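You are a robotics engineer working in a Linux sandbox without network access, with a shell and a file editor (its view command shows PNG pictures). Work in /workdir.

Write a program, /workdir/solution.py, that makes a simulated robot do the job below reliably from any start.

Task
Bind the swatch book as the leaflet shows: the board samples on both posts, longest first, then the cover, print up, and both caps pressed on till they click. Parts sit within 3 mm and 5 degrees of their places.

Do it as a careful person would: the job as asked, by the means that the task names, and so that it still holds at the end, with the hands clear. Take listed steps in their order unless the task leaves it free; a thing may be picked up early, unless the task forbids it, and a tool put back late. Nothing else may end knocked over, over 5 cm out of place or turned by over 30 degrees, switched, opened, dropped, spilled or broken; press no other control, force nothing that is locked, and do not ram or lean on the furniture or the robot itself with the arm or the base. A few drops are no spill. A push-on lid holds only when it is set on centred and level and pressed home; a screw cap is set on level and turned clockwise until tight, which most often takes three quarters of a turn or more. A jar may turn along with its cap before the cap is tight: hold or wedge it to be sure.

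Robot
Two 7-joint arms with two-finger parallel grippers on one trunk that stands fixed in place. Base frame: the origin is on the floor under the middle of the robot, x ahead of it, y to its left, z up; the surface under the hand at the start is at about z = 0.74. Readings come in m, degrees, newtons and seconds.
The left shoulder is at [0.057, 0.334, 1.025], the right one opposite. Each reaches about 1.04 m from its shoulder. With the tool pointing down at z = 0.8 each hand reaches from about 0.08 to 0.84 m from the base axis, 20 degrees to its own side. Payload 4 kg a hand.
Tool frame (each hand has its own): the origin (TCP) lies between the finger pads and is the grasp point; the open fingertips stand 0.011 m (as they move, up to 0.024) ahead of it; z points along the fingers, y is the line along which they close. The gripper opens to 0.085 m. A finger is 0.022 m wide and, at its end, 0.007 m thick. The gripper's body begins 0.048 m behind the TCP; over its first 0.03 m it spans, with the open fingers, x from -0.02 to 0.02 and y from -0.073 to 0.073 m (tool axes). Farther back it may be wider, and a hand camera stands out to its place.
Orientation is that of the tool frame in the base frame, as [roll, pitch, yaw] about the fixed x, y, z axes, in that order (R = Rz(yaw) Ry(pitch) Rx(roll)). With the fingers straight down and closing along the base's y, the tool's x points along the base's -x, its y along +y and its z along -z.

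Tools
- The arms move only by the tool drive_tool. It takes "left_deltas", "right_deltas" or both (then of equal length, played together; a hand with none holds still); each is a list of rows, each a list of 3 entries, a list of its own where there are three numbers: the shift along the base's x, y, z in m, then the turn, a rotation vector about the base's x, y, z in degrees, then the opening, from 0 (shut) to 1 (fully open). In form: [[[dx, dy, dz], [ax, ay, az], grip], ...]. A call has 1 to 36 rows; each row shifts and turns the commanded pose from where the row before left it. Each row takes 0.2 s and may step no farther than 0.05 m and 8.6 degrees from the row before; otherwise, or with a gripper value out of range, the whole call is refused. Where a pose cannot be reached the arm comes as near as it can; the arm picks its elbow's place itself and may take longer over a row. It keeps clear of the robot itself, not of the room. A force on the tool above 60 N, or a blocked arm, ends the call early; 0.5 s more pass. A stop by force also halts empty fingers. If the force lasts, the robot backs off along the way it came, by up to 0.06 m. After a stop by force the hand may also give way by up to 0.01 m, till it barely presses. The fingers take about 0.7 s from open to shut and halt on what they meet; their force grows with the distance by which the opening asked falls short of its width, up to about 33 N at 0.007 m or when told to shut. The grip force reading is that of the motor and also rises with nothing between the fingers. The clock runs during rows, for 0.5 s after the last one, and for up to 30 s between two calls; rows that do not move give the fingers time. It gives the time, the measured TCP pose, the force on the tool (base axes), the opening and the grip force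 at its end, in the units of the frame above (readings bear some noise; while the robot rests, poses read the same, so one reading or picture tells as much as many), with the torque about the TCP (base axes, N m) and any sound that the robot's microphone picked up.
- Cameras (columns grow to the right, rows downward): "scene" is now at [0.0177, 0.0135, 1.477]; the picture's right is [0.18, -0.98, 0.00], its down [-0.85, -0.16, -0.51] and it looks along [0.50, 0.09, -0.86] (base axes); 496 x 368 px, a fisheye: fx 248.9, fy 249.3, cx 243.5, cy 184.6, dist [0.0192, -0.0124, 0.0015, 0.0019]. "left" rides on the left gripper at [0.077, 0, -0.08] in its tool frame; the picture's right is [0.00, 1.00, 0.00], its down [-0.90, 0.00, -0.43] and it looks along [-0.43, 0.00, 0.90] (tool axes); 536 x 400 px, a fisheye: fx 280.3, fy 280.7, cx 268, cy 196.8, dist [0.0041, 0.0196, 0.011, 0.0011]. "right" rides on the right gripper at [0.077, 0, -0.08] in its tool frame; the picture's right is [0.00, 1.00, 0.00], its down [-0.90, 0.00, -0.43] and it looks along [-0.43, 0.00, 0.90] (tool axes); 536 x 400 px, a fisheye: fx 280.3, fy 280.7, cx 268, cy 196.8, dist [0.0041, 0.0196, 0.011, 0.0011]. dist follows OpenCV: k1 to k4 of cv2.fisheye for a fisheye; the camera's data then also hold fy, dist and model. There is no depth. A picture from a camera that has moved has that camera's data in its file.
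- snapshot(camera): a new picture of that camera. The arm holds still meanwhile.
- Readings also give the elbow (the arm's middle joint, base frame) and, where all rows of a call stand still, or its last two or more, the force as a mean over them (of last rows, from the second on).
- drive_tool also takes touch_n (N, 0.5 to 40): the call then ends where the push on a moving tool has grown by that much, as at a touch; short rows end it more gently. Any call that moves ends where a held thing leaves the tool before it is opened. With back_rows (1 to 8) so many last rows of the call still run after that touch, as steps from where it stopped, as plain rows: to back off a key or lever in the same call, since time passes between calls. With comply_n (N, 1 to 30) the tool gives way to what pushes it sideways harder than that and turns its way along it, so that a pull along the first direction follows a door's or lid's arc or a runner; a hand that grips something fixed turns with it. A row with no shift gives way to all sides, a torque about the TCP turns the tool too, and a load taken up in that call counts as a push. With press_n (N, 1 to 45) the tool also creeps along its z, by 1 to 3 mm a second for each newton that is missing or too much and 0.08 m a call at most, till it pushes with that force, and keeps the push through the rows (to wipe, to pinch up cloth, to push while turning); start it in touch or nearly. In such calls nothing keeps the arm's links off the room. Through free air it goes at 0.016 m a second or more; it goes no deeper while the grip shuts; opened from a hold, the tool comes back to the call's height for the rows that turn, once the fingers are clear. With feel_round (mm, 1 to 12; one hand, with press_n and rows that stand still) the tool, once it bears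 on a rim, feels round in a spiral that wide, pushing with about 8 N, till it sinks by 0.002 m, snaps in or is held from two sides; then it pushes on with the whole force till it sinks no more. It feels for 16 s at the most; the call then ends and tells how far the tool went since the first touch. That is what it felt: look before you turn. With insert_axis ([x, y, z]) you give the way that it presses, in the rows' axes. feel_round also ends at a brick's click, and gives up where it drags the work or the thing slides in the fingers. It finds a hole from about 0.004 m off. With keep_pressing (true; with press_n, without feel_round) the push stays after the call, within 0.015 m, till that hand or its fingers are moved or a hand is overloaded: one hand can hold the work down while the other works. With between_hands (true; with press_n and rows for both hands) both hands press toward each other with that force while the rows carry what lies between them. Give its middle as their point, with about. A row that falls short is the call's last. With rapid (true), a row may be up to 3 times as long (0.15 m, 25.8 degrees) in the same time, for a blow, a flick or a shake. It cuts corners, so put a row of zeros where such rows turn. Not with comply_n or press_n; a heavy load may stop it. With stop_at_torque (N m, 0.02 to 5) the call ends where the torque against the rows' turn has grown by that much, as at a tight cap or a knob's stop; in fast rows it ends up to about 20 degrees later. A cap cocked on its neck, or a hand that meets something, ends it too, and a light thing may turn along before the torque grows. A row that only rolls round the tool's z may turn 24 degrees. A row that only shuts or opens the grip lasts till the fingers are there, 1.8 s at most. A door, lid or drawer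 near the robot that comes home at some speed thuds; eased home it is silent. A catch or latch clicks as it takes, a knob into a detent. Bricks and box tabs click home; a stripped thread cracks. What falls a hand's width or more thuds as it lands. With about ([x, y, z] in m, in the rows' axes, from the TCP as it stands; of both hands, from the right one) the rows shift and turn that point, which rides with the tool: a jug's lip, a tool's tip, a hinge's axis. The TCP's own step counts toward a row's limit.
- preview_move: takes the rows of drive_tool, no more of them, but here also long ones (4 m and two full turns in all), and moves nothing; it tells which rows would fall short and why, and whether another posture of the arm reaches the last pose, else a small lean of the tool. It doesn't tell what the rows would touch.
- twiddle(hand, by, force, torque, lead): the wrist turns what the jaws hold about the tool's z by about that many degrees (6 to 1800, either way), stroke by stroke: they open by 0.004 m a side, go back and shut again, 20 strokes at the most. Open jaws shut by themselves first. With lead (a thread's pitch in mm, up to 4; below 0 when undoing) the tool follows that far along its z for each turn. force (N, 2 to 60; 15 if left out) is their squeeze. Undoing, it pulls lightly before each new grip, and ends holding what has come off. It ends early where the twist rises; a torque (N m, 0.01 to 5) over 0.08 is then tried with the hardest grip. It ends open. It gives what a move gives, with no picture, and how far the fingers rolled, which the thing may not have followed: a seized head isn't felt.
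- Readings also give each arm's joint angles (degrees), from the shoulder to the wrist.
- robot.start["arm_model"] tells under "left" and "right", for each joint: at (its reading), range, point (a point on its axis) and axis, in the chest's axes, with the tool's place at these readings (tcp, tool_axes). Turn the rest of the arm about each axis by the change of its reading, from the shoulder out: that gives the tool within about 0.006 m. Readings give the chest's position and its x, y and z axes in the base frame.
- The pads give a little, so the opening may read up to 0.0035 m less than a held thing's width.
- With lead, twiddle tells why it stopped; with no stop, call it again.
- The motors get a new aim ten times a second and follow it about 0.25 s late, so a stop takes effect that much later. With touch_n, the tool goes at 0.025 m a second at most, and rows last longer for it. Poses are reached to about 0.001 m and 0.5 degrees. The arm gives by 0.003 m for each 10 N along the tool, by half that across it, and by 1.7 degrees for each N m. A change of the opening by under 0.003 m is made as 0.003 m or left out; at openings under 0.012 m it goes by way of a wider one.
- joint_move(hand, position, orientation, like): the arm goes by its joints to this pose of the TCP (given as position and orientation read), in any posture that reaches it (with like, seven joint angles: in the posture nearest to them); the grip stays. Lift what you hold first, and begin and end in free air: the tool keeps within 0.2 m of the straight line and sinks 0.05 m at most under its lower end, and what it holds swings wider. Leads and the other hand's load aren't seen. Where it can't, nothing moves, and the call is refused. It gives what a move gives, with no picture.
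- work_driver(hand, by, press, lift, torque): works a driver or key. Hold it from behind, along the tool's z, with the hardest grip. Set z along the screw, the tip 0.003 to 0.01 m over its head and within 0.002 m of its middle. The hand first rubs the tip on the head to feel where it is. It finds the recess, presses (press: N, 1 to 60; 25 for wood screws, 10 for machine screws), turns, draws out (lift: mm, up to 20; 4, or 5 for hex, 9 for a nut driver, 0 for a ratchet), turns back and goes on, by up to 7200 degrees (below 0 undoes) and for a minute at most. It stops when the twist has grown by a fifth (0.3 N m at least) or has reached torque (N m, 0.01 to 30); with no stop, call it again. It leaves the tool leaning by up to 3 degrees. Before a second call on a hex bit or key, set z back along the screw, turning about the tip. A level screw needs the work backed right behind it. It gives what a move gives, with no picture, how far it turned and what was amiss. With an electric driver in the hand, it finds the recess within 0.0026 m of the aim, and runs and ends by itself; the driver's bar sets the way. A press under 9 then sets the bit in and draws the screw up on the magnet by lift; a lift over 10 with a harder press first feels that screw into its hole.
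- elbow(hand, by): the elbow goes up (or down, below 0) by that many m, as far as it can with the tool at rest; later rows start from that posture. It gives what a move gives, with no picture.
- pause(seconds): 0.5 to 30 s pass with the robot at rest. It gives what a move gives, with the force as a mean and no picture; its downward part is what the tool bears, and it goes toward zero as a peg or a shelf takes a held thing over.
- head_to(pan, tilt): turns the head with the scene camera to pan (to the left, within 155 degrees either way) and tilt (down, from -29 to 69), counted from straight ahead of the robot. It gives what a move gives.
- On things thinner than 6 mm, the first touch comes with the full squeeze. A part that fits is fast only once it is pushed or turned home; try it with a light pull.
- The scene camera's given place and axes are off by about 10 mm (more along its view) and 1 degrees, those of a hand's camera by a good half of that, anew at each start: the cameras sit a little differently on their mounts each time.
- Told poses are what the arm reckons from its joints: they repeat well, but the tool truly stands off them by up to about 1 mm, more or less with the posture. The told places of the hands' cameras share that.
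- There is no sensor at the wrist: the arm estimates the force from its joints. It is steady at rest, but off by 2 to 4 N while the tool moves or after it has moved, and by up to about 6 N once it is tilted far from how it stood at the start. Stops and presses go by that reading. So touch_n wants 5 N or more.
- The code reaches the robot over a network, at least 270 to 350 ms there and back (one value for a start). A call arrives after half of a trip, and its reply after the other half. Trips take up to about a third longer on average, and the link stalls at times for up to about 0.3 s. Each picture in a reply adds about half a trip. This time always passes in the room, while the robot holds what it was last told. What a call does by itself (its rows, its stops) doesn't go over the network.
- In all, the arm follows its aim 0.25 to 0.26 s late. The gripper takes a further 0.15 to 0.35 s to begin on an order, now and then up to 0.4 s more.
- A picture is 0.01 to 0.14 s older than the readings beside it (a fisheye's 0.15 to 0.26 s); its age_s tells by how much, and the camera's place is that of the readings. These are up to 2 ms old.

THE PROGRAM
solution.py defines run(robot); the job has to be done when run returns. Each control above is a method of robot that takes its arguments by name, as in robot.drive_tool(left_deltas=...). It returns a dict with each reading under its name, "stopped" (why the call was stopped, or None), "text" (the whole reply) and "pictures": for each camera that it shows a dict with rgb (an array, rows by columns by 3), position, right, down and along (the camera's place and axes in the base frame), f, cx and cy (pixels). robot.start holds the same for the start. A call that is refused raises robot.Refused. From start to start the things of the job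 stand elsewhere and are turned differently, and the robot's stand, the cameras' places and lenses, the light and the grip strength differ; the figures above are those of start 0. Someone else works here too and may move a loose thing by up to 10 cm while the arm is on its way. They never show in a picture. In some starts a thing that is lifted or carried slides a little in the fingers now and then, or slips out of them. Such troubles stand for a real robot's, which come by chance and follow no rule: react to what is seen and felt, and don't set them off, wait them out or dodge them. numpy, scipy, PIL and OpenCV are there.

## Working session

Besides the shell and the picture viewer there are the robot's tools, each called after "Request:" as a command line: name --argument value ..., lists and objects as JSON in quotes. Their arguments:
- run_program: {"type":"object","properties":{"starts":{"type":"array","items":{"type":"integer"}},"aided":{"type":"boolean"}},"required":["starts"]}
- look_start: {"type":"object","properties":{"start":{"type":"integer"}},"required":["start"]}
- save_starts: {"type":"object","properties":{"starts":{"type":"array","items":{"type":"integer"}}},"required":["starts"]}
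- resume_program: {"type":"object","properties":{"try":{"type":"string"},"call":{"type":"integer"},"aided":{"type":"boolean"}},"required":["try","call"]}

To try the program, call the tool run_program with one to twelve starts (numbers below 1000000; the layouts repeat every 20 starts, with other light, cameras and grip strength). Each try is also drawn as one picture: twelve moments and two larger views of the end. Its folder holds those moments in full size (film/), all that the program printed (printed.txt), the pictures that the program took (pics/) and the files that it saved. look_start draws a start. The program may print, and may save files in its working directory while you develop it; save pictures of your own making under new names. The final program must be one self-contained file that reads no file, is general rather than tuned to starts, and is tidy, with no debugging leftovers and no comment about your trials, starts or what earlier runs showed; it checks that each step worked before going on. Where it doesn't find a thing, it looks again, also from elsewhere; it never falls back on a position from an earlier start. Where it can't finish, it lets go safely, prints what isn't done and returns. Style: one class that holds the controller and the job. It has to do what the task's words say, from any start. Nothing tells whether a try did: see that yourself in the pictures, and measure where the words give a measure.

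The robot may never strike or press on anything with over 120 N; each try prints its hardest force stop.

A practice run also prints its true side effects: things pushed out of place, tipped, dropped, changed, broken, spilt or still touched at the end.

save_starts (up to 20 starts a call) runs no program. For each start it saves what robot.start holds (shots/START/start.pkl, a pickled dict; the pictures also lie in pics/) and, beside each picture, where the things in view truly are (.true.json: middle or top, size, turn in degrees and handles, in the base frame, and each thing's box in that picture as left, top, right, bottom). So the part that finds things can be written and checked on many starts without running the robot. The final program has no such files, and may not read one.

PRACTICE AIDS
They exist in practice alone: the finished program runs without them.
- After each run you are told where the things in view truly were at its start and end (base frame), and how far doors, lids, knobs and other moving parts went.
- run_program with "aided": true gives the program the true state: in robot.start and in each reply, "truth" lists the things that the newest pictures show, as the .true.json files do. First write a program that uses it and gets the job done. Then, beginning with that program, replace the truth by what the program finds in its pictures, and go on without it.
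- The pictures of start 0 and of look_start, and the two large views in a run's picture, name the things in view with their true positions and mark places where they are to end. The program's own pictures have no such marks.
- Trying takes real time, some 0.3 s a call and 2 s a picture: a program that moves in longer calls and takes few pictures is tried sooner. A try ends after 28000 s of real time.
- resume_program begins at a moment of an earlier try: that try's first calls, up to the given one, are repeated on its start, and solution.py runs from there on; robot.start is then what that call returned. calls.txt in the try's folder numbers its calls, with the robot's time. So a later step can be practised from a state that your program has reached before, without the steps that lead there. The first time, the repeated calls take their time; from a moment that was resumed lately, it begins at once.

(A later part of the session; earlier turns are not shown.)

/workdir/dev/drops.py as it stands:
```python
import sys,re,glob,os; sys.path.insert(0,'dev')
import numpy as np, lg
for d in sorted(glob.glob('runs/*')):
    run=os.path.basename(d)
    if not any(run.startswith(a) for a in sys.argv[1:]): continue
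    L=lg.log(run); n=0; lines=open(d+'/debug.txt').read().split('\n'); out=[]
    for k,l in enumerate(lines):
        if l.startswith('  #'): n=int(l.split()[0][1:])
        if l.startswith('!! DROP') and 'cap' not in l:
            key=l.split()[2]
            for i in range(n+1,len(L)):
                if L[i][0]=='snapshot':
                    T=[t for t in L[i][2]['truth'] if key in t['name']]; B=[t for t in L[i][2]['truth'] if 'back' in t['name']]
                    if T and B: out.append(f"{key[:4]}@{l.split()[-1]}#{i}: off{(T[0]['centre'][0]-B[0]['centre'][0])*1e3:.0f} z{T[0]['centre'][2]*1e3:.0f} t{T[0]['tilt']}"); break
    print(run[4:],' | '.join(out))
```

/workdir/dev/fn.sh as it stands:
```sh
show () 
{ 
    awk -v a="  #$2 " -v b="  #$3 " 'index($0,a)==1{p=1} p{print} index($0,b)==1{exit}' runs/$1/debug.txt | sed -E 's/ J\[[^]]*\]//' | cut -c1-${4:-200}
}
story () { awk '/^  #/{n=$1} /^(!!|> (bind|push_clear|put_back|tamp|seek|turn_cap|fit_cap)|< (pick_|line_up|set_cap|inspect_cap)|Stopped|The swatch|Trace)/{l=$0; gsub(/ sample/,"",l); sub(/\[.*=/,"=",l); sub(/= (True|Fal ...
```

Request:
run_program --starts '[41,42,43,44]' --aided true

```text
start 41: the program ran to its end; ended at 716 s after 409 calls; force stops 0; side effects: none; picture: runs/013_start41/film.png
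truly, at the start (base frame, m): honeycomb board sample middle [0.297, 0.25, 0.761], turned -88.0 degrees; double wall board sample middle [0.497, 0.25, 0.759], turned -92.0 degrees; foam board sample middle [0.297, -0.25, 0.758], turned -89.0 degrees; red flute board sample middle [0.497, -0.25, 0.758], turned -91.0 degrees; grey chip board sample middle [0.397, 0.25, 0.758], turned -87.0 degrees; gold foil board sample middle [0.397, -0.25, 0.758], turned -93.0 degrees; swatch book cover middle [0.287, 0.03, 0.758], turned -90.0 degrees; post cap middle [0.346, 0.064, 0.755], turned -128.0 degrees; post cap middle [0.554, -0.151, 0.755], turned 152.0 degrees; swatch book back middle [0.447, 0.0, 0.777], turned -90.0 degrees; swatch work board middle [0.397, 0.0, 0.748], turned -90.0 degrees; swatch book leaflet middle [0.687, 0.057, 0.873], turned -88.0 degrees
truly, at the end (base frame, m): honeycomb board sample middle [0.449, 0.0, 0.761], turned -92.0 degrees; double wall board sample middle [0.451, 0.012, 0.769], turned -91.0 degrees; foam board sample middle [0.451, 0.025, 0.775], turned -91.0 degrees; red flute board sample middle [0.451, 0.037, 0.78], turned -91.0 degrees; grey chip board sample middle [0.451, 0.047, 0.784], turned -92.0 degrees; gold foil board sample middle [0.412, 0.056, 0.771], turned -92.0 degrees; swatch book cover middle [0.287, 0.03, 0.758], turned -90.0 degrees; post cap middle [0.346, 0.064, 0.755], turned -128.0 degrees; post cap middle [0.554, -0.151, 0.755], turned 152.0 degrees; yellow t-shirt middle [0.452, 0.709, 0.77], its own corners (two of the hem, then the upper outer ends) [[0.421, 0.696, 0.751], [0.446, 0.692, 0.741], [0.511, 0.624, 0.741], [0.428, 0.809, 0.742]], the middle of its top edge [0.497, 0.726, 0.742], 22%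 lying open
Stopped: the gold foil sample lies where the fingers can't take it. Not done: the gold foil sample on the posts, the cover on the posts, the first cap pressed home, the second cap pressed home.

start 42: the program ran to its end; ended at 529 s after 275 calls; force stops 0; side effects: none; picture: runs/013_start42/film.png
truly, at the start (base frame, m): honeycomb board sample middle [0.397, 0.25, 0.761], turned -88.0 degrees; double wall board sample middle [0.597, 0.25, 0.759], turned -92.0 degrees; foam board sample middle [0.397, -0.25, 0.758], turned -89.0 degrees; red flute board sample middle [0.597, -0.25, 0.758], turned -91.0 degrees; grey chip board sample middle [0.497, 0.25, 0.758], turned -87.0 degrees; gold foil board sample middle [0.497, -0.25, 0.758], turned -93.0 degrees; swatch book cover middle [0.387, 0.03, 0.758], turned -90.0 degrees; post cap middle [0.451, 0.098, 0.755], turned -57.0 degrees; post cap middle [0.323, 0.104, 0.747], turned -109.0 degrees; swatch book back middle [0.547, 0.0, 0.777], turned -90.0 degrees; swatch work board middle [0.497, 0.0, 0.748], turned -90.0 degrees; swatch book leaflet middle [0.812, 0.107, 0.873], turned -89.0 degrees
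truly, at the end (base frame, m): honeycomb board sample middle [0.546, -0.001, 0.761], turned -90.0 degrees; double wall board sample middle [0.546, 0.011, 0.769], turned -89.0 degrees; foam board sample middle [0.546, 0.024, 0.775], turned -89.0 degrees; red flute board sample middle [0.602, 0.08, 0.75], turned -90.0 degrees; grey chip board sample middle [0.497, 0.25, 0.758], turned -87.0 degrees; gold foil board sample middle [0.497, -0.25, 0.758], turned -93.0 degrees; swatch book cover middle [0.387, 0.03, 0.758], turned -90.0 degrees; post cap middle [0.451, 0.098, 0.755], turned -57.0 degrees; post cap middle [0.323, 0.104, 0.747], turned -109.0 degrees; yellow t-shirt middle [0.551, 0.709, 0.77], its own corners (two of the hem, then the upper outer ends) [[0.521, 0.697, 0.751], [0.546, 0.692, 0.741], [0.611, 0.624, 0.741], [0.527, 0.81, 0.742]], the middle of its top edge [0.597, 0.727, 0.742], 22% lying open
Stopped: the red flute sample couldn't be measured. Not done: the red flute sample on the posts, the grey chip sample on the posts, the gold foil sample on the posts, the cover on the posts, the first cap pressed home, the second cap pressed home.

start 43: the program ran to its end; ended at 258 s after 126 calls; force stops 0; side effects: none; picture: runs/013_start43/film.png
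truly, at the start (base frame, m): honeycomb board sample middle [0.397, 0.25, 0.761], turned -88.0 degrees; double wall board sample middle [0.597, 0.25, 0.759], turned -92.0 degrees; foam board sample middle [0.397, -0.25, 0.758], turned -89.0 degrees; red flute board sample middle [0.597, -0.25, 0.758], turned -91.0 degrees; grey chip board sample middle [0.497, 0.25, 0.758], turned -87.0 degrees; gold foil board sample middle [0.497, -0.25, 0.758], turned -93.0 degrees; swatch book cover middle [0.387, 0.03, 0.758], turned -90.0 degrees; post cap middle [0.481, -0.046, 0.755], turned 36.0 degrees; post cap middle [0.65, 0.001, 0.755], turned 21.0 degrees; swatch book back middle [0.547, 0.0, 0.777], turned -90.0 degrees; swatch work board middle [0.497, 0.0, 0.748], turned -90.0 degrees; swatch book leaflet middle [0.815, 0.015, 0.873], turned -93.0 degrees
truly, at the end (base frame, m): honeycomb board sample middle [0.548, -0.001, 0.761], turned -90.0 degrees; double wall board sample middle [0.592, -0.003, 0.762], turned -89.0 degrees; foam board sample middle [0.397, -0.25, 0.758], turned -89.0 degrees; red flute board sample middle [0.597, -0.25, 0.758], turned -91.0 degrees; grey chip board sample middle [0.497, 0.25, 0.758], turned -87.0 degrees; gold foil board sample middle [0.497, -0.25, 0.758], turned -93.0 degrees; swatch book cover middle [0.387, 0.03, 0.758], turned -90.0 degrees; post cap middle [0.476, -0.057, 0.755], turned 28.0 degrees; post cap middle [0.65, 0.001, 0.755], turned 21.0 degrees; yellow t-shirt middle [0.552, 0.709, 0.77], its own corners (two of the hem, then the upper outer ends) [[0.521, 0.696, 0.751], [0.546, 0.692, 0.741], [0.611, 0.624, 0.741], [0.528, 0.809, 0.742]], the middle of its top edge [0.597, 0.726, 0.742], 22% lying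 open
Stopped: the double wall sample lies where the fingers can't take it. Not done: the double wall sample on the posts, the foam sample on the posts, the red flute sample on the posts, the grey chip sample on the posts, the gold foil sample on the posts, the cover on the posts, the first cap pressed home, the second cap pressed home.

start 44: the program ran to its end; ended at 338 s after 167 calls; force stops 0; side effects: none; picture: runs/013_start44/film.png
truly, at the start (base frame, m): honeycomb board sample middle [0.397, 0.25, 0.761], turned -88.0 degrees; double wall board sample middle [0.597, 0.25, 0.759], turned -92.0 degrees; foam board sample middle [0.397, -0.25, 0.758], turned -89.0 degrees; red flute board sample middle [0.597, -0.25, 0.758], turned -91.0 degrees; grey chip board sample middle [0.497, 0.25, 0.758], turned -87.0 degrees; gold foil board sample middle [0.497, -0.25, 0.758], turned -93.0 degrees; swatch book cover middle [0.387, 0.03, 0.758], turned -90.0 degrees; post cap middle [0.442, 0.009, 0.755], turned 44.0 degrees; post cap middle [0.34, 0.212, 0.755], turned -140.0 degrees; swatch book back middle [0.547, 0.0, 0.777], turned -90.0 degrees; swatch work board middle [0.497, 0.0, 0.748], turned -90.0 degrees; swatch book leaflet middle [0.818, 0.118, 0.873], turned -92.0 degrees
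truly, at the end (base frame, m): honeycomb board sample middle [0.548, -0.002, 0.761], turned -90.0 degrees; double wall board sample middle [0.602, -0.092, 0.751], turned -90.0 degrees; foam board sample middle [0.397, -0.251, 0.758], turned -89.0 degrees; red flute board sample middle [0.598, -0.256, 0.758], turned -90.0 degrees; grey chip board sample middle [0.497, 0.249, 0.758], turned -87.0 degrees; gold foil board sample middle [0.497, -0.251, 0.758], turned -93.0 degrees; swatch book cover middle [0.387, 0.029, 0.758], turned -90.0 degrees; post cap middle [0.442, 0.008, 0.755], turned 44.0 degrees; yellow t-shirt middle [0.551, 0.709, 0.77], its own corners (two of the hem, then the upper outer ends) [[0.521, 0.697, 0.751], [0.546, 0.692, 0.741], [0.611, 0.624, 0.741], [0.527, 0.81, 0.742]], the middle of its top edge [0.597, 0.727, 0.742], 22% lying open
Stopped: the double wall sample couldn't be measured. Not done: the double wall sample on the posts, the foam sample on the posts, the red flute sample on the posts, the grey chip sample on the posts, the gold foil sample on the posts, the cover on the posts, the first cap pressed home, the second cap pressed home.
```

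```bash
cd /workdir; . dev/fn.sh; for s in 41 42 43 44; do story 013_start$s; done; python3 dev/drops.py 013; for s in 41 42 43 44; do echo == $s; grep -v "on_posts\|confirm_book" runs/013_start$s/debug.txt | tail -n 14 | sed -E 's/ J\[[^]]*\]//' | cut -c1-150; done
```

```text
#34 bind ;#44 pick , view) True;#46 !! DROP honeycomb at 50;#50 line_up False;#64 put_back ;#68 pick , view) False;#78 pick , view) True;#85 line_up True;#91 bind ;#103 pick , view) = = Tru;#105 !! DROP double wall at 44;#109 line_up False;#113 push_clear , (([347.6, 64.;#120 pick , view) = = Fal;#133 pick , view) = = Tru;#139 line_up True;#145 bind ;#158 pick , view) True;#160 !! DROP foam at 35;#164 line_up False;#166 seek ;#170 push_clear , (([346.9, 65.3, 757.;#177 pick , view) False;#189 put_back ;#193 pick , view) False;#203 pick , view) True;#208 line_up True;#214 bind ;#226 pick , view) True;#226 !! DROP red flute at 178;#230 line_up False;#244 pick , view) False;#252 pick , view) False;#263 put_back ;#267 pick , view) False;#277 pick , view) True;#282 line_up True;#288 bind ;#299 pick , view) True;#301 !! DROP grey chip at 43;#305 line_up False;#309 push_clear , (([346.7, 64.9,;#316 pick , view) False;#330 pick , view) False;#342 pick , view) False;#352 pick , view) True;#357 line_up True;#363 bind ;#373 pick , view) False;#383 pick , view) True;#385 !! DROP gold foil at 6;#389 line_up False;#391 seek ;#404 pick , view) False;#408 push_clear , (([347.2, 65.5,;#408 Stopped: the gold foil lies where the fi;
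#34 bind ;#45 pick , view) True;#47 !! DROP honeycomb at 9;#51 line_up False;#53 seek ;#57 seek ;#61 seek ;#65 seek ;#69 push_clear , (([451.3, 98.1,;#76 pick , view) False;#90 put_back ;#94 pick , view) False;#104 pick , view) True;#109 line_up True;#115 bind ;#125 pick , view) = = Tru;#125 !! DROP double wall at 107;#129 line_up False;#143 pick , view) = = Tru;#149 line_up True;#155 bind ;#168 pick , view) True;#170 !! DROP foam at 31;#174 line_up False;#178 seek ;#182 push_clear , (([451.4, 98.4, 756.;#189 pick , view) False;#200 pick , view) False;#212 pick , view) True;#219 line_up True;#225 bind ;#237 pick , view) True;#239 !! DROP red flute at 59;#243 line_up False;#247 push_clear , (([452.8, 98.9,;#255 pick , view) False;#257 seek ;#262 seek ;#266 seek ;#270 seek ;#274 Stopped: the red flute couldn't be measu;
#35 bind ;#46 pick , view) True;#48 !! DROP honeycomb at 65;#52 line_up False;#56 push_clear , (([647.5, 1.6, ;#63 pick , view) False;#75 put_back ;#79 pick , view) False;#92 pick , view) True;#99 line_up True;#105 bind ;#115 pick , view) = = Tru;#117 !! DROP double wall at 47;#121 line_up False;#125 push_clear , ());#125 Stopped: the double wall lies where the ;
#34 bind ;#44 pick , view) True;#46 !! DROP honeycomb at 57;#50 line_up False;#63 pick , view) True;#70 line_up True;#76 bind ;#86 pick , view) = = Tru;#88 !! DROP double wall at 43;#92 line_up False;#96 push_clear , (([442.9, 9.4;#103 pick , view) = = Fal;#112 pick , view) = = Fal;#119 pick , view) = = Fal;#121 push_clear , (([443.3, 9.7;#128 pick , view) = = Fal;#136 pick , view) = = Fal;#142 pick , view) = = Fal;#144 push_clear , (([443.8, 9.7;#152 pick , view) = = Fal;#154 seek ;#162 seek ;#166 Stopped: the double wall couldn't be mea;
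start41 hone@50#52: off-46 z758 t10 | doub@44#111: off42 z762 t25 | foam@35#166: off-37 z767 t41 | red@178#232: off61 z754 t3 | grey@43#307: off-37 z770 t54 | gold@6#391: off-5 z804 t41
start42 hone@9#53: off-25 z777 t60 | doub@107#131: off65 z756 t2 | foam@31#176: off-37 z767 t42 | red@59#245: off54 z754 t9
start43 hone@65#54: off-54 z765 t25 | doub@47#123: off45 z762 t24
start44 hone@57#52: off-49 z758 t10 | doub@43#94: off45 z762 t24
== 41
  #402 t699.9 r [428.9  70.5 817.5] [139.6   0.4  90.7] F[-0.4 -0.2  0.2] gap 48.8  ['stopped in row 1 (right hand): the held thing left the tool; the
  #403 t701.3 r [429.   70.5 817.4] [139.6   0.4  90.7] F[-0.4 -0.2  0.4] gap 62.1  
  #404 t702.8 r [416.   70.6 840.1] [139.6   0.4  90.7] F[0.7 0.7 0.6] gap 62.1  
< pick_board (gold foil sample, view) = False 
  #405 t705.1 r [442.6  70.9 872.8] [179.8   0.1  90.9] F[1.1 0.2 0.2] gap 62.1  
  #406 snapshot {'camera': 'right'} 
< find (gold foil sample, view) = [412.9, 68.0, 765.1] h-92.4 l55.7 e0.99 r0.82 s1.00 m0.15 
  #407 t709.0 r [412.3  68.5 840. ] [-179.9   -0.3   87.5] F[1.9 0.5 1.1] gap 62.1  
  #408 snapshot {'camera': 'right'} 
< find (gold foil sample, view) = [414.2, 67.7, 766.1] h-92.6 l55.6 e0.99 r0.75 s1.00 m0.17 
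< caps_in (view) = ([347.2  65.5 757.5]) 
> push_clear (gold foil sample, (([347.2, 65.5, 757.5] h0.0 l0.0, [-10. -10. -10.], [10. 10. 10.])))
Stopped: the gold foil sample lies where the fingers can't take it. Not done: the gold foil sample on the posts, the cover on the posts, the first cap
  #409 t716.1 r [ 400.  -421.  1021.3] [-179.9    0.    90. ] F[ 1.5  0.5 -1.6] gap 62.1  
== 42
< seek (red flute sample) = None 
  #269 t512.6 l [602.5 116.2 839.7] [179.9   0.1  91.2] F[ 0.2 -1.5  1. ] gap 61.9  
  #270 snapshot {'camera': 'left'} 
< find (red flute sample, view) = None 
> seek (red flute sample)
  #271 t517.6 l [476.2  35.7 980.6] [179.9  -0.3  90.2] F[ 0.4 -1.9  0.1] gap 61.9  
  #272 snapshot {'camera': 'left'} 
< find (red flute sample, view, True) = [601.4, 117.1, 750.8] h-88.9 l11.1 e0.87 r0.68 s1.00 m0.35 
< seek (red flute sample) = None 
  #273 t522.7 l [601.5 117.1 839.6] [-179.7    0.3   90.7] F[ 1.1 -0.9  1. ] gap 61.9  
  #274 snapshot {'camera': 'left'} 
< find (red flute sample, view) = None 
Stopped: the red flute sample couldn't be measured. Not done: the red flute sample on the posts, the grey chip sample on the posts, the gold foil samp
  #275 t528.9 l [ 399.9  419.7 1020.1] [179.7   0.1  90.2] F[ 0.3 -1.5  0.8] gap 61.9  
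== 43
  #119 t245.5 l [587.1  58.1 837.6] [179.8   0.1  90.3] F[2.4 0.9 0.3] gap 49.1  
  #120 t247.0 l [587.1  58.1 837.6] [179.8   0.1  90.3] F[2.5 0.9 0.3] gap 62.4  
  #121 t248.5 l [586.9  57.6 857.6] [179.8   0.1  90.3] F[1.4 0.3 0.7] gap 62.4  
< line_up ([0.0, 0.0, 59.0] h0.0 l0.0) = False [544.6, 74.9, 745.5] h-89.7 l0.0
  #122 t249.7 l [587.9  58.2 876.4] [-180.    -0.3   90.4] F[ 1.2  0.7 -0.1] gap 62.0  
  #123 snapshot {'camera': 'left'} 
< find (double wall sample, view) = [589.1, 55.4, 737.6] h-89.8 l3.9 e0.83 r0.30 s1.00 m0.60 
  #124 t252.1 l [589.2  55.5 837.4] [-179.8    0.4   90.3] F[1.8 0.2 0.4] gap 62.0  
  #125 snapshot {'camera': 'left'} 
< find (double wall sample, view) = [588.7, 55.5, 742.2] h-89.7 l0.8 e0.88 r0.28 s1.00 m0.45 
< caps_in (view) = () 
> push_clear (double wall sample, ())
Stopped: the double wall sample lies where the fingers can't take it. Not done: the double wall sample on the posts, the foam sample on the posts, the
  #126 t257.6 l [ 399.5  420.7 1020.4] [-179.8   -0.1   89.7] F[1.4 0.4 1.1] gap 62.4  
== 44
< find (double wall sample, view) = [603.2, -30.7, 747.7] h-90.1 l0.4 e0.85 r0.95 s1.00 m0.32 
  #161 t320.2 l [603.1 -31.7 838.7] [-179.8   -0.3   89.8] F[-0.3  0.2  0.5] gap 62.3  
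  #162 snapshot {'camera': 'left'} 
< find (double wall sample, view) = None 
> seek (double wall sample)
  #163 t326.3 l [477.9  36.4 980.6] [-180.     0.1   89.9] F[ 0.8 -0.1  0.3] gap 62.3  
  #164 snapshot {'camera': 'left'} 
< find (double wall sample, view, True) = [605.4, -32.8, 743.6] h-90.4 l2.2 e1.00 r0.93 s0.67 m0.10 
< seek (double wall sample) = None 
  #165 t329.8 l [605.4 -32.7 839.5] [-179.9    0.1   89.8] F[-0.9  0.4  0.9] gap 62.3  
  #166 snapshot {'camera': 'left'} 
< find (double wall sample, view) = None 
Stopped: the double wall sample couldn't be measured. Not done: the double wall sample on the posts, the foam sample on the posts, the red flute sampl
  #167 t337.6 l [ 399.5  420.1 1019.9] [-179.9    0.1   89.9] F[ 0.2  0.8 -0.1] gap 62.1  
```

```bash
cd /workdir; . dev/fn.sh; sed -i 's/; s\/pick_board\/pick\//; s\/ ?, .*= (Tru|Fal).*\/ \\1\/; s\/ ?, \\(.*\/\/; s\/, view\\)\/\/; s\/pick_board\/pick\//' dev/fn.sh; f() { show $1 $2 $3 ${4:-135} | grep -v "on_posts\|confirm_book\|snapshot\|preview" | sed -E 's/ sample//; s/t[0-9]+\.[0-9] //; s/ +/ /g'; }; echo "$(declare -f f)" >> dev/fn.sh; f 013_start44 96 128; echo; f 013_start42 182 204; echo; f 013_start41 316 344
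```

```text
< find (double wall, view) = [592.1, 59.9, 756.2] h-89.5 l23.9 e1.00 r0.82 s1.00 m0.13 
< caps_in (view) = ([442.9 9.4 755.4]) 
> push_clear (double wall, (([442.9, 9.4, 755.4] h0.0 l0.0, [-10. -10. -10.], [10. 10. 10.])))
 #97 l [592.3 60.2 839.6] [-179.5 0.2 90.6] F[-0.1 0. 0. ] gap 0.0 
 #98 l [602.8 118.4 839.9] [180. 0.1 90.6] F[-0.9 -0.3 0.5] gap 0.0 
 #99 l [601.8 117.5 806.8] [179.7 -0.3 90.6] F[0.1 0.2 0.3] gap 0.0 {'touch_n': 6} 
 #100 l [603.2 117.7 808. ] [-179.9 0. 90.6] F[0. 0.2 0.3] gap 0.0 
 #101 l [602.5 117.8 772.7] [-179.9 -0.1 90.6] F[ 0.5 1.4 -0.4] gap 0.0 {'touch_n': 6} 
 #102 l [602.1 68.6 772.1] [-180. 0.3 90.1] F[0.8 1.3 0.2] gap 0.0 {'touch_n': 6} 
 #103 l [602.1 68.5 840.5] [179.9 0.3 90.1] F[ 0.1 -0.1 -0.1] gap 0.0 
< push_clear (double wall, (([442.9, 9.4, 755.4] h0.0 l0.0, [-10. -10. -10.], [10. 10. 10.]))) = None 
< pick_board (double wall, view) = False 
 #104 l [592.6 60.9 839.4] [-179.9 0. 90.6] F[0. 1.1 0.8] gap 62.1 
< find (double wall, view) = [601.0, 13.8, 750.9] h-89.8 l7.3 e1.00 r0.93 s1.00 m0.14 
 #106 l [600.2 13.3 838.6] [-179.9 -0.1 90.6] F[0. 1.4 0.7] gap 62.1 
< find (double wall, view) = [601.1, 14.7, 751.9] h-89.8 l8.5 e1.00 r1.00 s1.00 m0.13 
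< caps_in (view) = ([443.3 9.6 755.8]) 
 #110 l [ 605.6 -125.2 837.9] [-176.4 0.2 90.2] F[-0.2 0.6 0.5] gap 62.1 ['left hand out of reach, approached as far a
 #111 l [ 604.3 -124. 857.8] [-176.6 0.4 90.1] F[-0.4 0.7 0.6] gap 62.1 
 #112 l [ 604.3 -124. 857.8] [-176.6 0.4 90.1] F[-0.5 0.7 0.6] gap 62.1 ['left hand out of reach, approached as far a
< pick_board (double wall, view) = False 
 #113 l [600.9 15. 839.6] [-179.8 0. 89.8] F[-0.7 -0.3 0.6] gap 62.1 
< find (double wall, view) = [601.3, 14.9, 751.7] h-89.8 l8.7 e1.00 r0.97 s1.00 m0.13 
< caps_in (view) = ([443.5 9.6 755.5]) 
 #117 l [ 605.1 -125.3 839.5] [-176.5 0.1 90.6] F[0. 1. 0.8] gap 62.1 ['left hand out of reach, approached as far as t
 #118 l [ 604.4 -123.8 859. ] [-176.8 0.3 90.7] F[-0.8 0.7 0.1] gap 62.1 
 #119 l [ 604.5 -123.8 859.1] [-176.8 0.3 90.7] F[-0.7 0.7 0. ] gap 62.1 ['left hand out of reach, approached as far a
< pick_board (double wall, view) = False 
 #120 l [600.7 15.6 839.8] [-179.8 0.2 90. ] F[-0.3 0.5 0.8] gap 62.1 
< find (double wall, view) = [601.2, 14.8, 751.8] h-89.8 l8.6 e1.00 r1.00 s1.00 m0.13 
< caps_in (view) = ([443.3 9.7 755.5]) 
> push_clear (double wall, (([443.3, 9.7, 755.5] h0.0 l0.0, [-10. -10. -10.], [10. 10. 10.])))
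 #122 l [600.9 15.1 840. ] [-179.8 0.1 90. ] F[-0.2 0.4 1. ] gap 0.0 
 #123 l [602. 72.9 839.3] [179.8 0.1 90.4] F[-1.2 0.4 1.8] gap 0.0 
 #124 l [602.6 73. 807.6] [-180. 0.1 90.3] F[-0.1 1.3 1.6] gap 0.0 {'touch_n': 6} 
 #125 l [602. 72.6 808.3] [180. -0.1 90. ] F[0.8 1.1 1.2] gap 0.0 
 #126 l [601.5 73.1 771.8] [-179.9 -0.2 90. ] F[0.4 0.4 1.5] gap 0.0 {'touch_n': 6} 
 #127 l [602.2 42.6 772.9] [179.9 0. 90.3] F[0.8 0.7 1.2] gap 0.0 {'touch_n': 6} 
 #128 l [602.7 42.7 839.6] [179.9 0.1 90.3] F[-0.1 0. -0.3] gap 0.0 

< find (foam, view) = [510.0, 64.2, 763.2] h-89.6 l42.7 e1.00 r0.75 s0.90 m0.14 
< caps_in (view) = ([451.4 98.4 756.8]) 
> push_clear (foam, (([451.4, 98.4, 756.8] h0.0 l0.0, [-10. -10. -10.], [10. 10. 10.])))
 #183 r [509.2 65.9 840. ] [179.8 0. 90.4] F[0.5 0.7 1. ] gap 0.0 
 #184 r [490.1 122.3 839.6] [179.9 0.3 90.4] F[ 0.3 0.2 -0.1] gap 0.0 
 #185 r [489.6 121.6 807.9] [180. -0.1 90.4] F[0.1 1.2 1.1] gap 0.0 {'touch_n': 6} 
 #186 r [490.9 122.4 808.1] [180. -0.2 90.4] F[-0.2 1.2 1. ] gap 0.0 
 #187 r [489.4 122. 773.1] [180. -0.1 90.4] F[0.8 2.2 0. ] gap 0.0 {'touch_n': 6} 
 #188 r [491.8 33.9 773.9] [-179.8 0. 90.4] F[0. 1.3 0.7] gap 0.0 {'touch_n': 6} 
 #189 r [491.5 34.3 839.6] [-179.8 0.1 90.5] F[-1.3 0.3 1.1] gap 0.0 
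< push_clear (foam, (([451.4, 98.4, 756.8] h0.0 l0.0, [-10. -10. -10.], [10. 10. 10.]))) = None 
< pick_board (foam, view) = False 
 #190 r [509.9 63.9 840. ] [179.8 0.2 90.5] F[-1.5 0.4 0.3] gap 61.6 
< find (foam, view) = [490.2, -23.5, 747.9] h-89.7 l4.0 e1.00 r0.88 s0.68 m0.10 
 #192 r [490.2 -23.2 839. ] [-179.7 0. 90.5] F[0. 1.5 1.7] gap 61.6 
< find (foam, view) = [491.2, -20.2, 751.3] h-89.7 l8.0 e1.00 r1.00 s1.00 m0.10 
< caps_in (view) = ([323.8 104. 748.6]) 
 #195 r [ 484.3 -132.7 839.1] [172. 0.3 90.2] F[0.1 1.3 1.8] gap 61.6 
 #196 r [ 484.1 -132.2 807.7] [172. 0.4 90.2] F[0.4 1.4 1.5] gap 61.6 {'touch_n': 6} 
 #197 r [ 483.8 -132.9 807.4] [172. 0. 90.6] F[-0.3 1.1 1.9] gap 61.6 
 #198 r [ 489.4 -132.4 775.7] [172.3 0.1 90.1] F[-2.6 -0.1 6.2] gap 62.4 {'touch_n': 6} 
 #199 r [ 486.5 -132.4 837.7] [171.9 0.4 90.1] F[ 0.4 -0.1 0.3] gap 61.6 
 #200 r [ 486.5 -132.5 839.4] [172.4 0. 90.1] F[2. 0.6 2. ] gap 61.6 
< pick_board (foam, view) = False 
 #201 r [491. -20. 839.7] [179.9 0.2 90.5] F[0.6 0.5 0.8] gap 61.6 
< find (foam, view) = [469.7, -2.9, 747.7] h-93.7 l0.7 e1.00 r1.00 s0.92 m0.13 
 #203 r [469.6 -3.3 840.5] [179.8 -0.2 86.4] F[1.7 0.1 0.8] gap 61.6 

 #316 l [391.6 47.4 840. ] [-180. 0. 90.] F[ 0.9 0.5 -1.6] gap 0.0 
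< push_clear (grey chip, (([346.7, 64.9, 758.1] h0.0 l0.0, [-10. -10. -10.], [10. 10. 10.]))) = None 
< pick_board (grey chip, view) = False 
 #317 l [410.2 59.5 841.5] [-179.9 0. 89.8] F[-0.2 1.4 -0.2] gap 62.1 
< find (grey chip, view) = [393.7, 152.8, 752.0] h-90.2 l8.2 e0.97 r1.00 s0.72 m0.16 
 #319 l [393.7 153. 839.1] [180. 0.3 89.8] F[ 0.4 0.1 -1. ] gap 62.1 
< find (grey chip, view) = [393.3, 152.3, 752.5] h-90.3 l8.8 e0.98 r0.95 s1.00 m0.13 
< caps_in (view) = ([345.8 64.2 756.2]) 
 #322 l [385. 152. 840.] [171.2 -0.3 89.8] F[ 0.4 1.1 -0.4] gap 62.1 
 #323 l [384. 153.1 807.9] [171.2 0.2 89.9] F[0. 0.2 0.2] gap 62.1 {'touch_n': 6} 
 #324 l [384.6 151.9 808.2] [171.2 0.2 89.9] F[ 0. 0. -1.1] gap 62.1 
 #325 l [390.1 152.3 774. ] [171.2 0.2 89.3] F[ 1.1 1.5 -0.4] gap 62.1 {'touch_n': 6} 
 #327 l [391.3 152.1 777.5] [171.3 -0.1 89.4] F[1.4 2.4 6.9] gap 46.1 
 #328 l [391.1 152. 777.6] [171.4 -0.1 89.4] F[-0.3 0.6 -0.6] gap 62.4 
 #329 l [387. 152.2 836.1] [171.3 -0.1 89.4] F[ 0.5 0.4 -0.2] gap 62.4 
 #330 l [387.9 151.5 840.3] [171.3 -0.1 89.4] F[1. 1.2 0.6] gap 62.4 
< pick_board (grey chip, view) = False 
 #331 l [393.3 152.4 839.8] [179.8 0.3 89.6] F[-0.1 1.8 -0.4] gap 62.4 
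< find (grey chip, view) = [392.0, 152.0, 752.4] h-90.2 l8.5 e1.00 r0.97 s1.00 m0.12 
< caps_in (view) = ([345.9 64.6 756.4]) 
 #334 l [384.4 152.5 839.7] [171.8 -0.4 90.1] F[0.5 1.2 0. ] gap 62.4 
 #335 l [382.7 152.3 807.8] [171.3 -0.1 89.6] F[-0.1 0.1 -0.7] gap 62.4 {'touch_n': 6} 
 #336 l [384.4 151.1 808.9] [171.2 -0.1 89.6] F[-0.4 1.5 0. ] gap 62.4 
 #337 l [383.9 152.2 807.2] [171.7 0. 90.1] F[ 0.1 1.9 -0.9] gap 62.4 
 #338 l [388.4 152.6 773.9] [171.7 0. 90.1] F[ 0.4 1.1 -0.1] gap 62.4 {'touch_n': 6} 
 #340 l [390.1 152.3 776.8] [171.8 0. 89.7] F[0.5 1.9 2.2] gap 48.8 ['stopped in row 1 (left hand): the held thing left th
 #341 l [389.8 152. 775.7] [171.8 0. 89.7] F[0.2 2. 0.7] gap 62.1 
 #342 l [386.4 151.9 840.9] [171.8 0. 89.7] F[ 0.7 0.7 -0.6] gap 62.1 
< pick_board (grey chip, view) = False 
 #343 l [392.7 152.2 839.8] [179.9 0.1 89.7] F[ 0.4 0. -0.7] gap 62.1 
```

```bash
cd /workdir; grep -h "measure_table\|< calibrate n" runs/013_start43/debug.txt | cut -c1-120; grep -B6 "< measure_table" runs/013_start43/debug.txt | sed -E 's/ J\[[^]]*\]//' | cut -c1-170; grep -h "< measure_table" runs/01*/debug.txt | awk '{print $8}' | tr '\n' ' '
```

```text
< measure_table (view) = None [498.0, 10.0, 740.2] h-90.0 l0.0
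< calibrate n16 t[-4.2  0.5  6.1] r[-0.09, -0.05, 0.27] ok0.994
< measure_table (view) = None [498.4, -0.4, 737.5] h-90.3 l0.0
< calibrate n19 t[-1.2 -2.3  1.4] r[-0.08, -0.18, 0.42] ok0.989
  #14 t48.0 r [ 496.7 -135.3  936.8] [179.8  10.   89.9] F[0.7 2.5 1.3] gap 85.0  
  #15 snapshot {'camera': 'right'} 
  #16 t50.8 r [466.6 -75.5 839.6] [-179.9   -0.2   89.9] F[0.5 2.9 0.7] gap 0.0  
  #17 t54.0 r [466.8 -75.7 784.8] [179.9   0.3  89.9] F[-1.6  2.4  3.6] gap 0.0 {'touch_n': 6} 
  #18 t58.5 r [467.4 -75.3 772.4] [179.9   0.3  89.9] F[-1.9  2.6  2.6] gap 0.0 {'touch_n': 6} ["stopped in row 18 (right hand): the force on the tool changed by as much 
  #19 t60.0 r [466.6 -75.5 839.7] [179.9   0.3  89.9] F[-1.7  2.9  2.1] gap 0.0  
< measure_table (view) = None [498.0, 10.0, 740.2] h-90.0 l0.0
--
  #30 t90.2 l [499.8 254.2 936.4] [179.9  10.1  90.4] F[ 2.1 -0.1  0.1] gap 85.0  
  #31 snapshot {'camera': 'left'} 
  #32 t92.5 l [545.9 330.7 839.3] [-179.8   -0.4   90.1] F[2.4 0.6 1.5] gap 0.0  
  #33 t95.7 l [545.2 329.3 784.6] [-179.9    0.1   90.6] F[1.3 1.8 1.1] gap 0.0 {'touch_n': 6} 
  #34 t100.4 l [545.8 329.3 769.7] [-179.9    0.1   90.6] F[0.4 0.7 1.8] gap 0.0 {'touch_n': 6} ["stopped in row 19 (left hand): the force on the tool changed by as much 
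  #35 t101.8 l [545.7 328.8 840.5] [180.    0.1  90.6] F[1.6 1.8 2.4] gap 0.0  
< measure_table (view) = None [498.4, -0.4, 737.5] h-90.3 l0.0
739.8] 739.8] 739.9] 739.9] 739.6] 740.0] 739.6] 739.6] 739.8] 739.7] 739.6] 739.8] 739.1] 739.7] 739.8] 739.8] 739.6] 740.0] 739.8] 739.8] 739.4] 739.8] 739.6] 739.5] 739.6] 739.8] 739.4] 739.8] 740.0] 737.7] 739.8] 739.4] 739.6] 739.9] 739.5] 739.9] 740.1] 737.7] 739.7] 739.3] 739.6] 739.8] 739.5] 739.8] 740.2] 737.5] 739.7] 739.4] 
```

```bash
cd /workdir; ls; ls dev; wc -l dev/*.py; cat dev/mk.sh; cat dev/fn.sh
```

```text
dev
pics
runs
shots
solution.py
start0
ba.py
ba2.py
ba3.py
base.py
cam.py
capdata.py
col.py
col2.py
draw.py
drops.py
e1.py
e2.py
e3.py
e4.py
ev.py
ev2.py
ev3.py
ev4.py
fn.sh
inj.py
lg.py
lst.py
mk.sh
mm.py
mont.py
mt.py
oh.py
p1_bak1.py
p1_old.py
p1_vision.py
p2_bak1.py
p2_job.py
p3_dev.py
replay.py
scan.py
sel.py
slips.py
starts.txt
t.py
tc1.py
tc2.py
tc3.py
tc4.py
tf.py
tg.py
th.py
tv1.py
tv2.py
tv3.py
tv4.py
tv5.py
tv6.py
tv7.py
v
x1.py
    40 dev/ba.py
    30 dev/ba2.py
    38 dev/ba3.py
    53 dev/base.py
    23 dev/cam.py
    10 dev/capdata.py
    29 dev/col.py
     3 dev/col2.py
    24 dev/draw.py
    15 dev/drops.py
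    27 dev/e1.py
    33 dev/e2.py
    60 dev/e3.py
    15 dev/e4.py
    39 dev/ev.py
    17 dev/ev2.py
    10 dev/ev3.py
    10 dev/ev4.py
    36 dev/inj.py
    14 dev/lg.py
    16 dev/lst.py
    18 dev/mm.py
    22 dev/mont.py
    18 dev/mt.py
    12 dev/oh.py
   608 dev/p1_bak1.py
   611 dev/p1_old.py
   636 dev/p1_vision.py
   708 dev/p2_bak1.py
   807 dev/p2_job.py
    62 dev/p3_dev.py
    25 dev/replay.py
    22 dev/scan.py
    18 dev/sel.py
    13 dev/slips.py
    21 dev/t.py
    16 dev/tc1.py
    21 dev/tc2.py
    24 dev/tc3.py
    16 dev/tc4.py
    28 dev/tf.py
    10 dev/tg.py
    22 dev/th.py
    21 dev/tv1.py
    40 dev/tv2.py
    21 dev/tv3.py
    30 dev/tv4.py
    19 dev/tv5.py
    24 dev/tv6.py
    26 dev/tv7.py
     7 dev/x1.py
  4468 total
#!/bin/sh
# mk.sh final | dev [extra.py]
cd /workdir
if [ "$1" = final ]; then cat dev/p1_vision.py dev/p2_job.py > solution.py; else cat dev/p1_vision.py dev/p2_job.py dev/p3_dev.py $2 > solution.py; fi
python3 -c "import solution" && wc -l solution.py
show () 
{ 
    awk -v a="  #$2 " -v b="  #$3 " 'index($0,a)==1{p=1} p{print} index($0,b)==1{exit}' runs/$1/debug.txt | sed -E 's/ J\[[^]]*\]//' | cut -c1-${4:-200}
}
story () { awk '/^  #/{n=$1} /^(!!|> (bind|push_clear|put_back|tamp|seek|turn_cap|fit_cap)|< (pick_|line_up|set_cap|inspect_cap)|Stopped|The swatch|Trace)/{l=$0; gsub(/ sample/,"",l); sub(/\[.*=/,"=",l); sub(/= (True|False) .*/,"= &",l); print n, substr(l,1,40)}' runs/$1/debug.txt | sed -E 's/= = (True|False).*/\1/; s/\([a-z ]*\)? ?//; s/ ?, .*= (Tru|Fal).*/ \1/; s/ ?, \(.*//; s/, view\)//; s/pick_board/pick/; s/[<>] //' | tr '\n' ';'; echo; }
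f () 
{ 
    show $1 $2 $3 ${4:-135} | grep -v "on_posts\|confirm_book\|snapshot\|preview" | sed -E 's/ sample//; s/t[0-9]+\.[0-9] //; s/ +/ /g'
}
```

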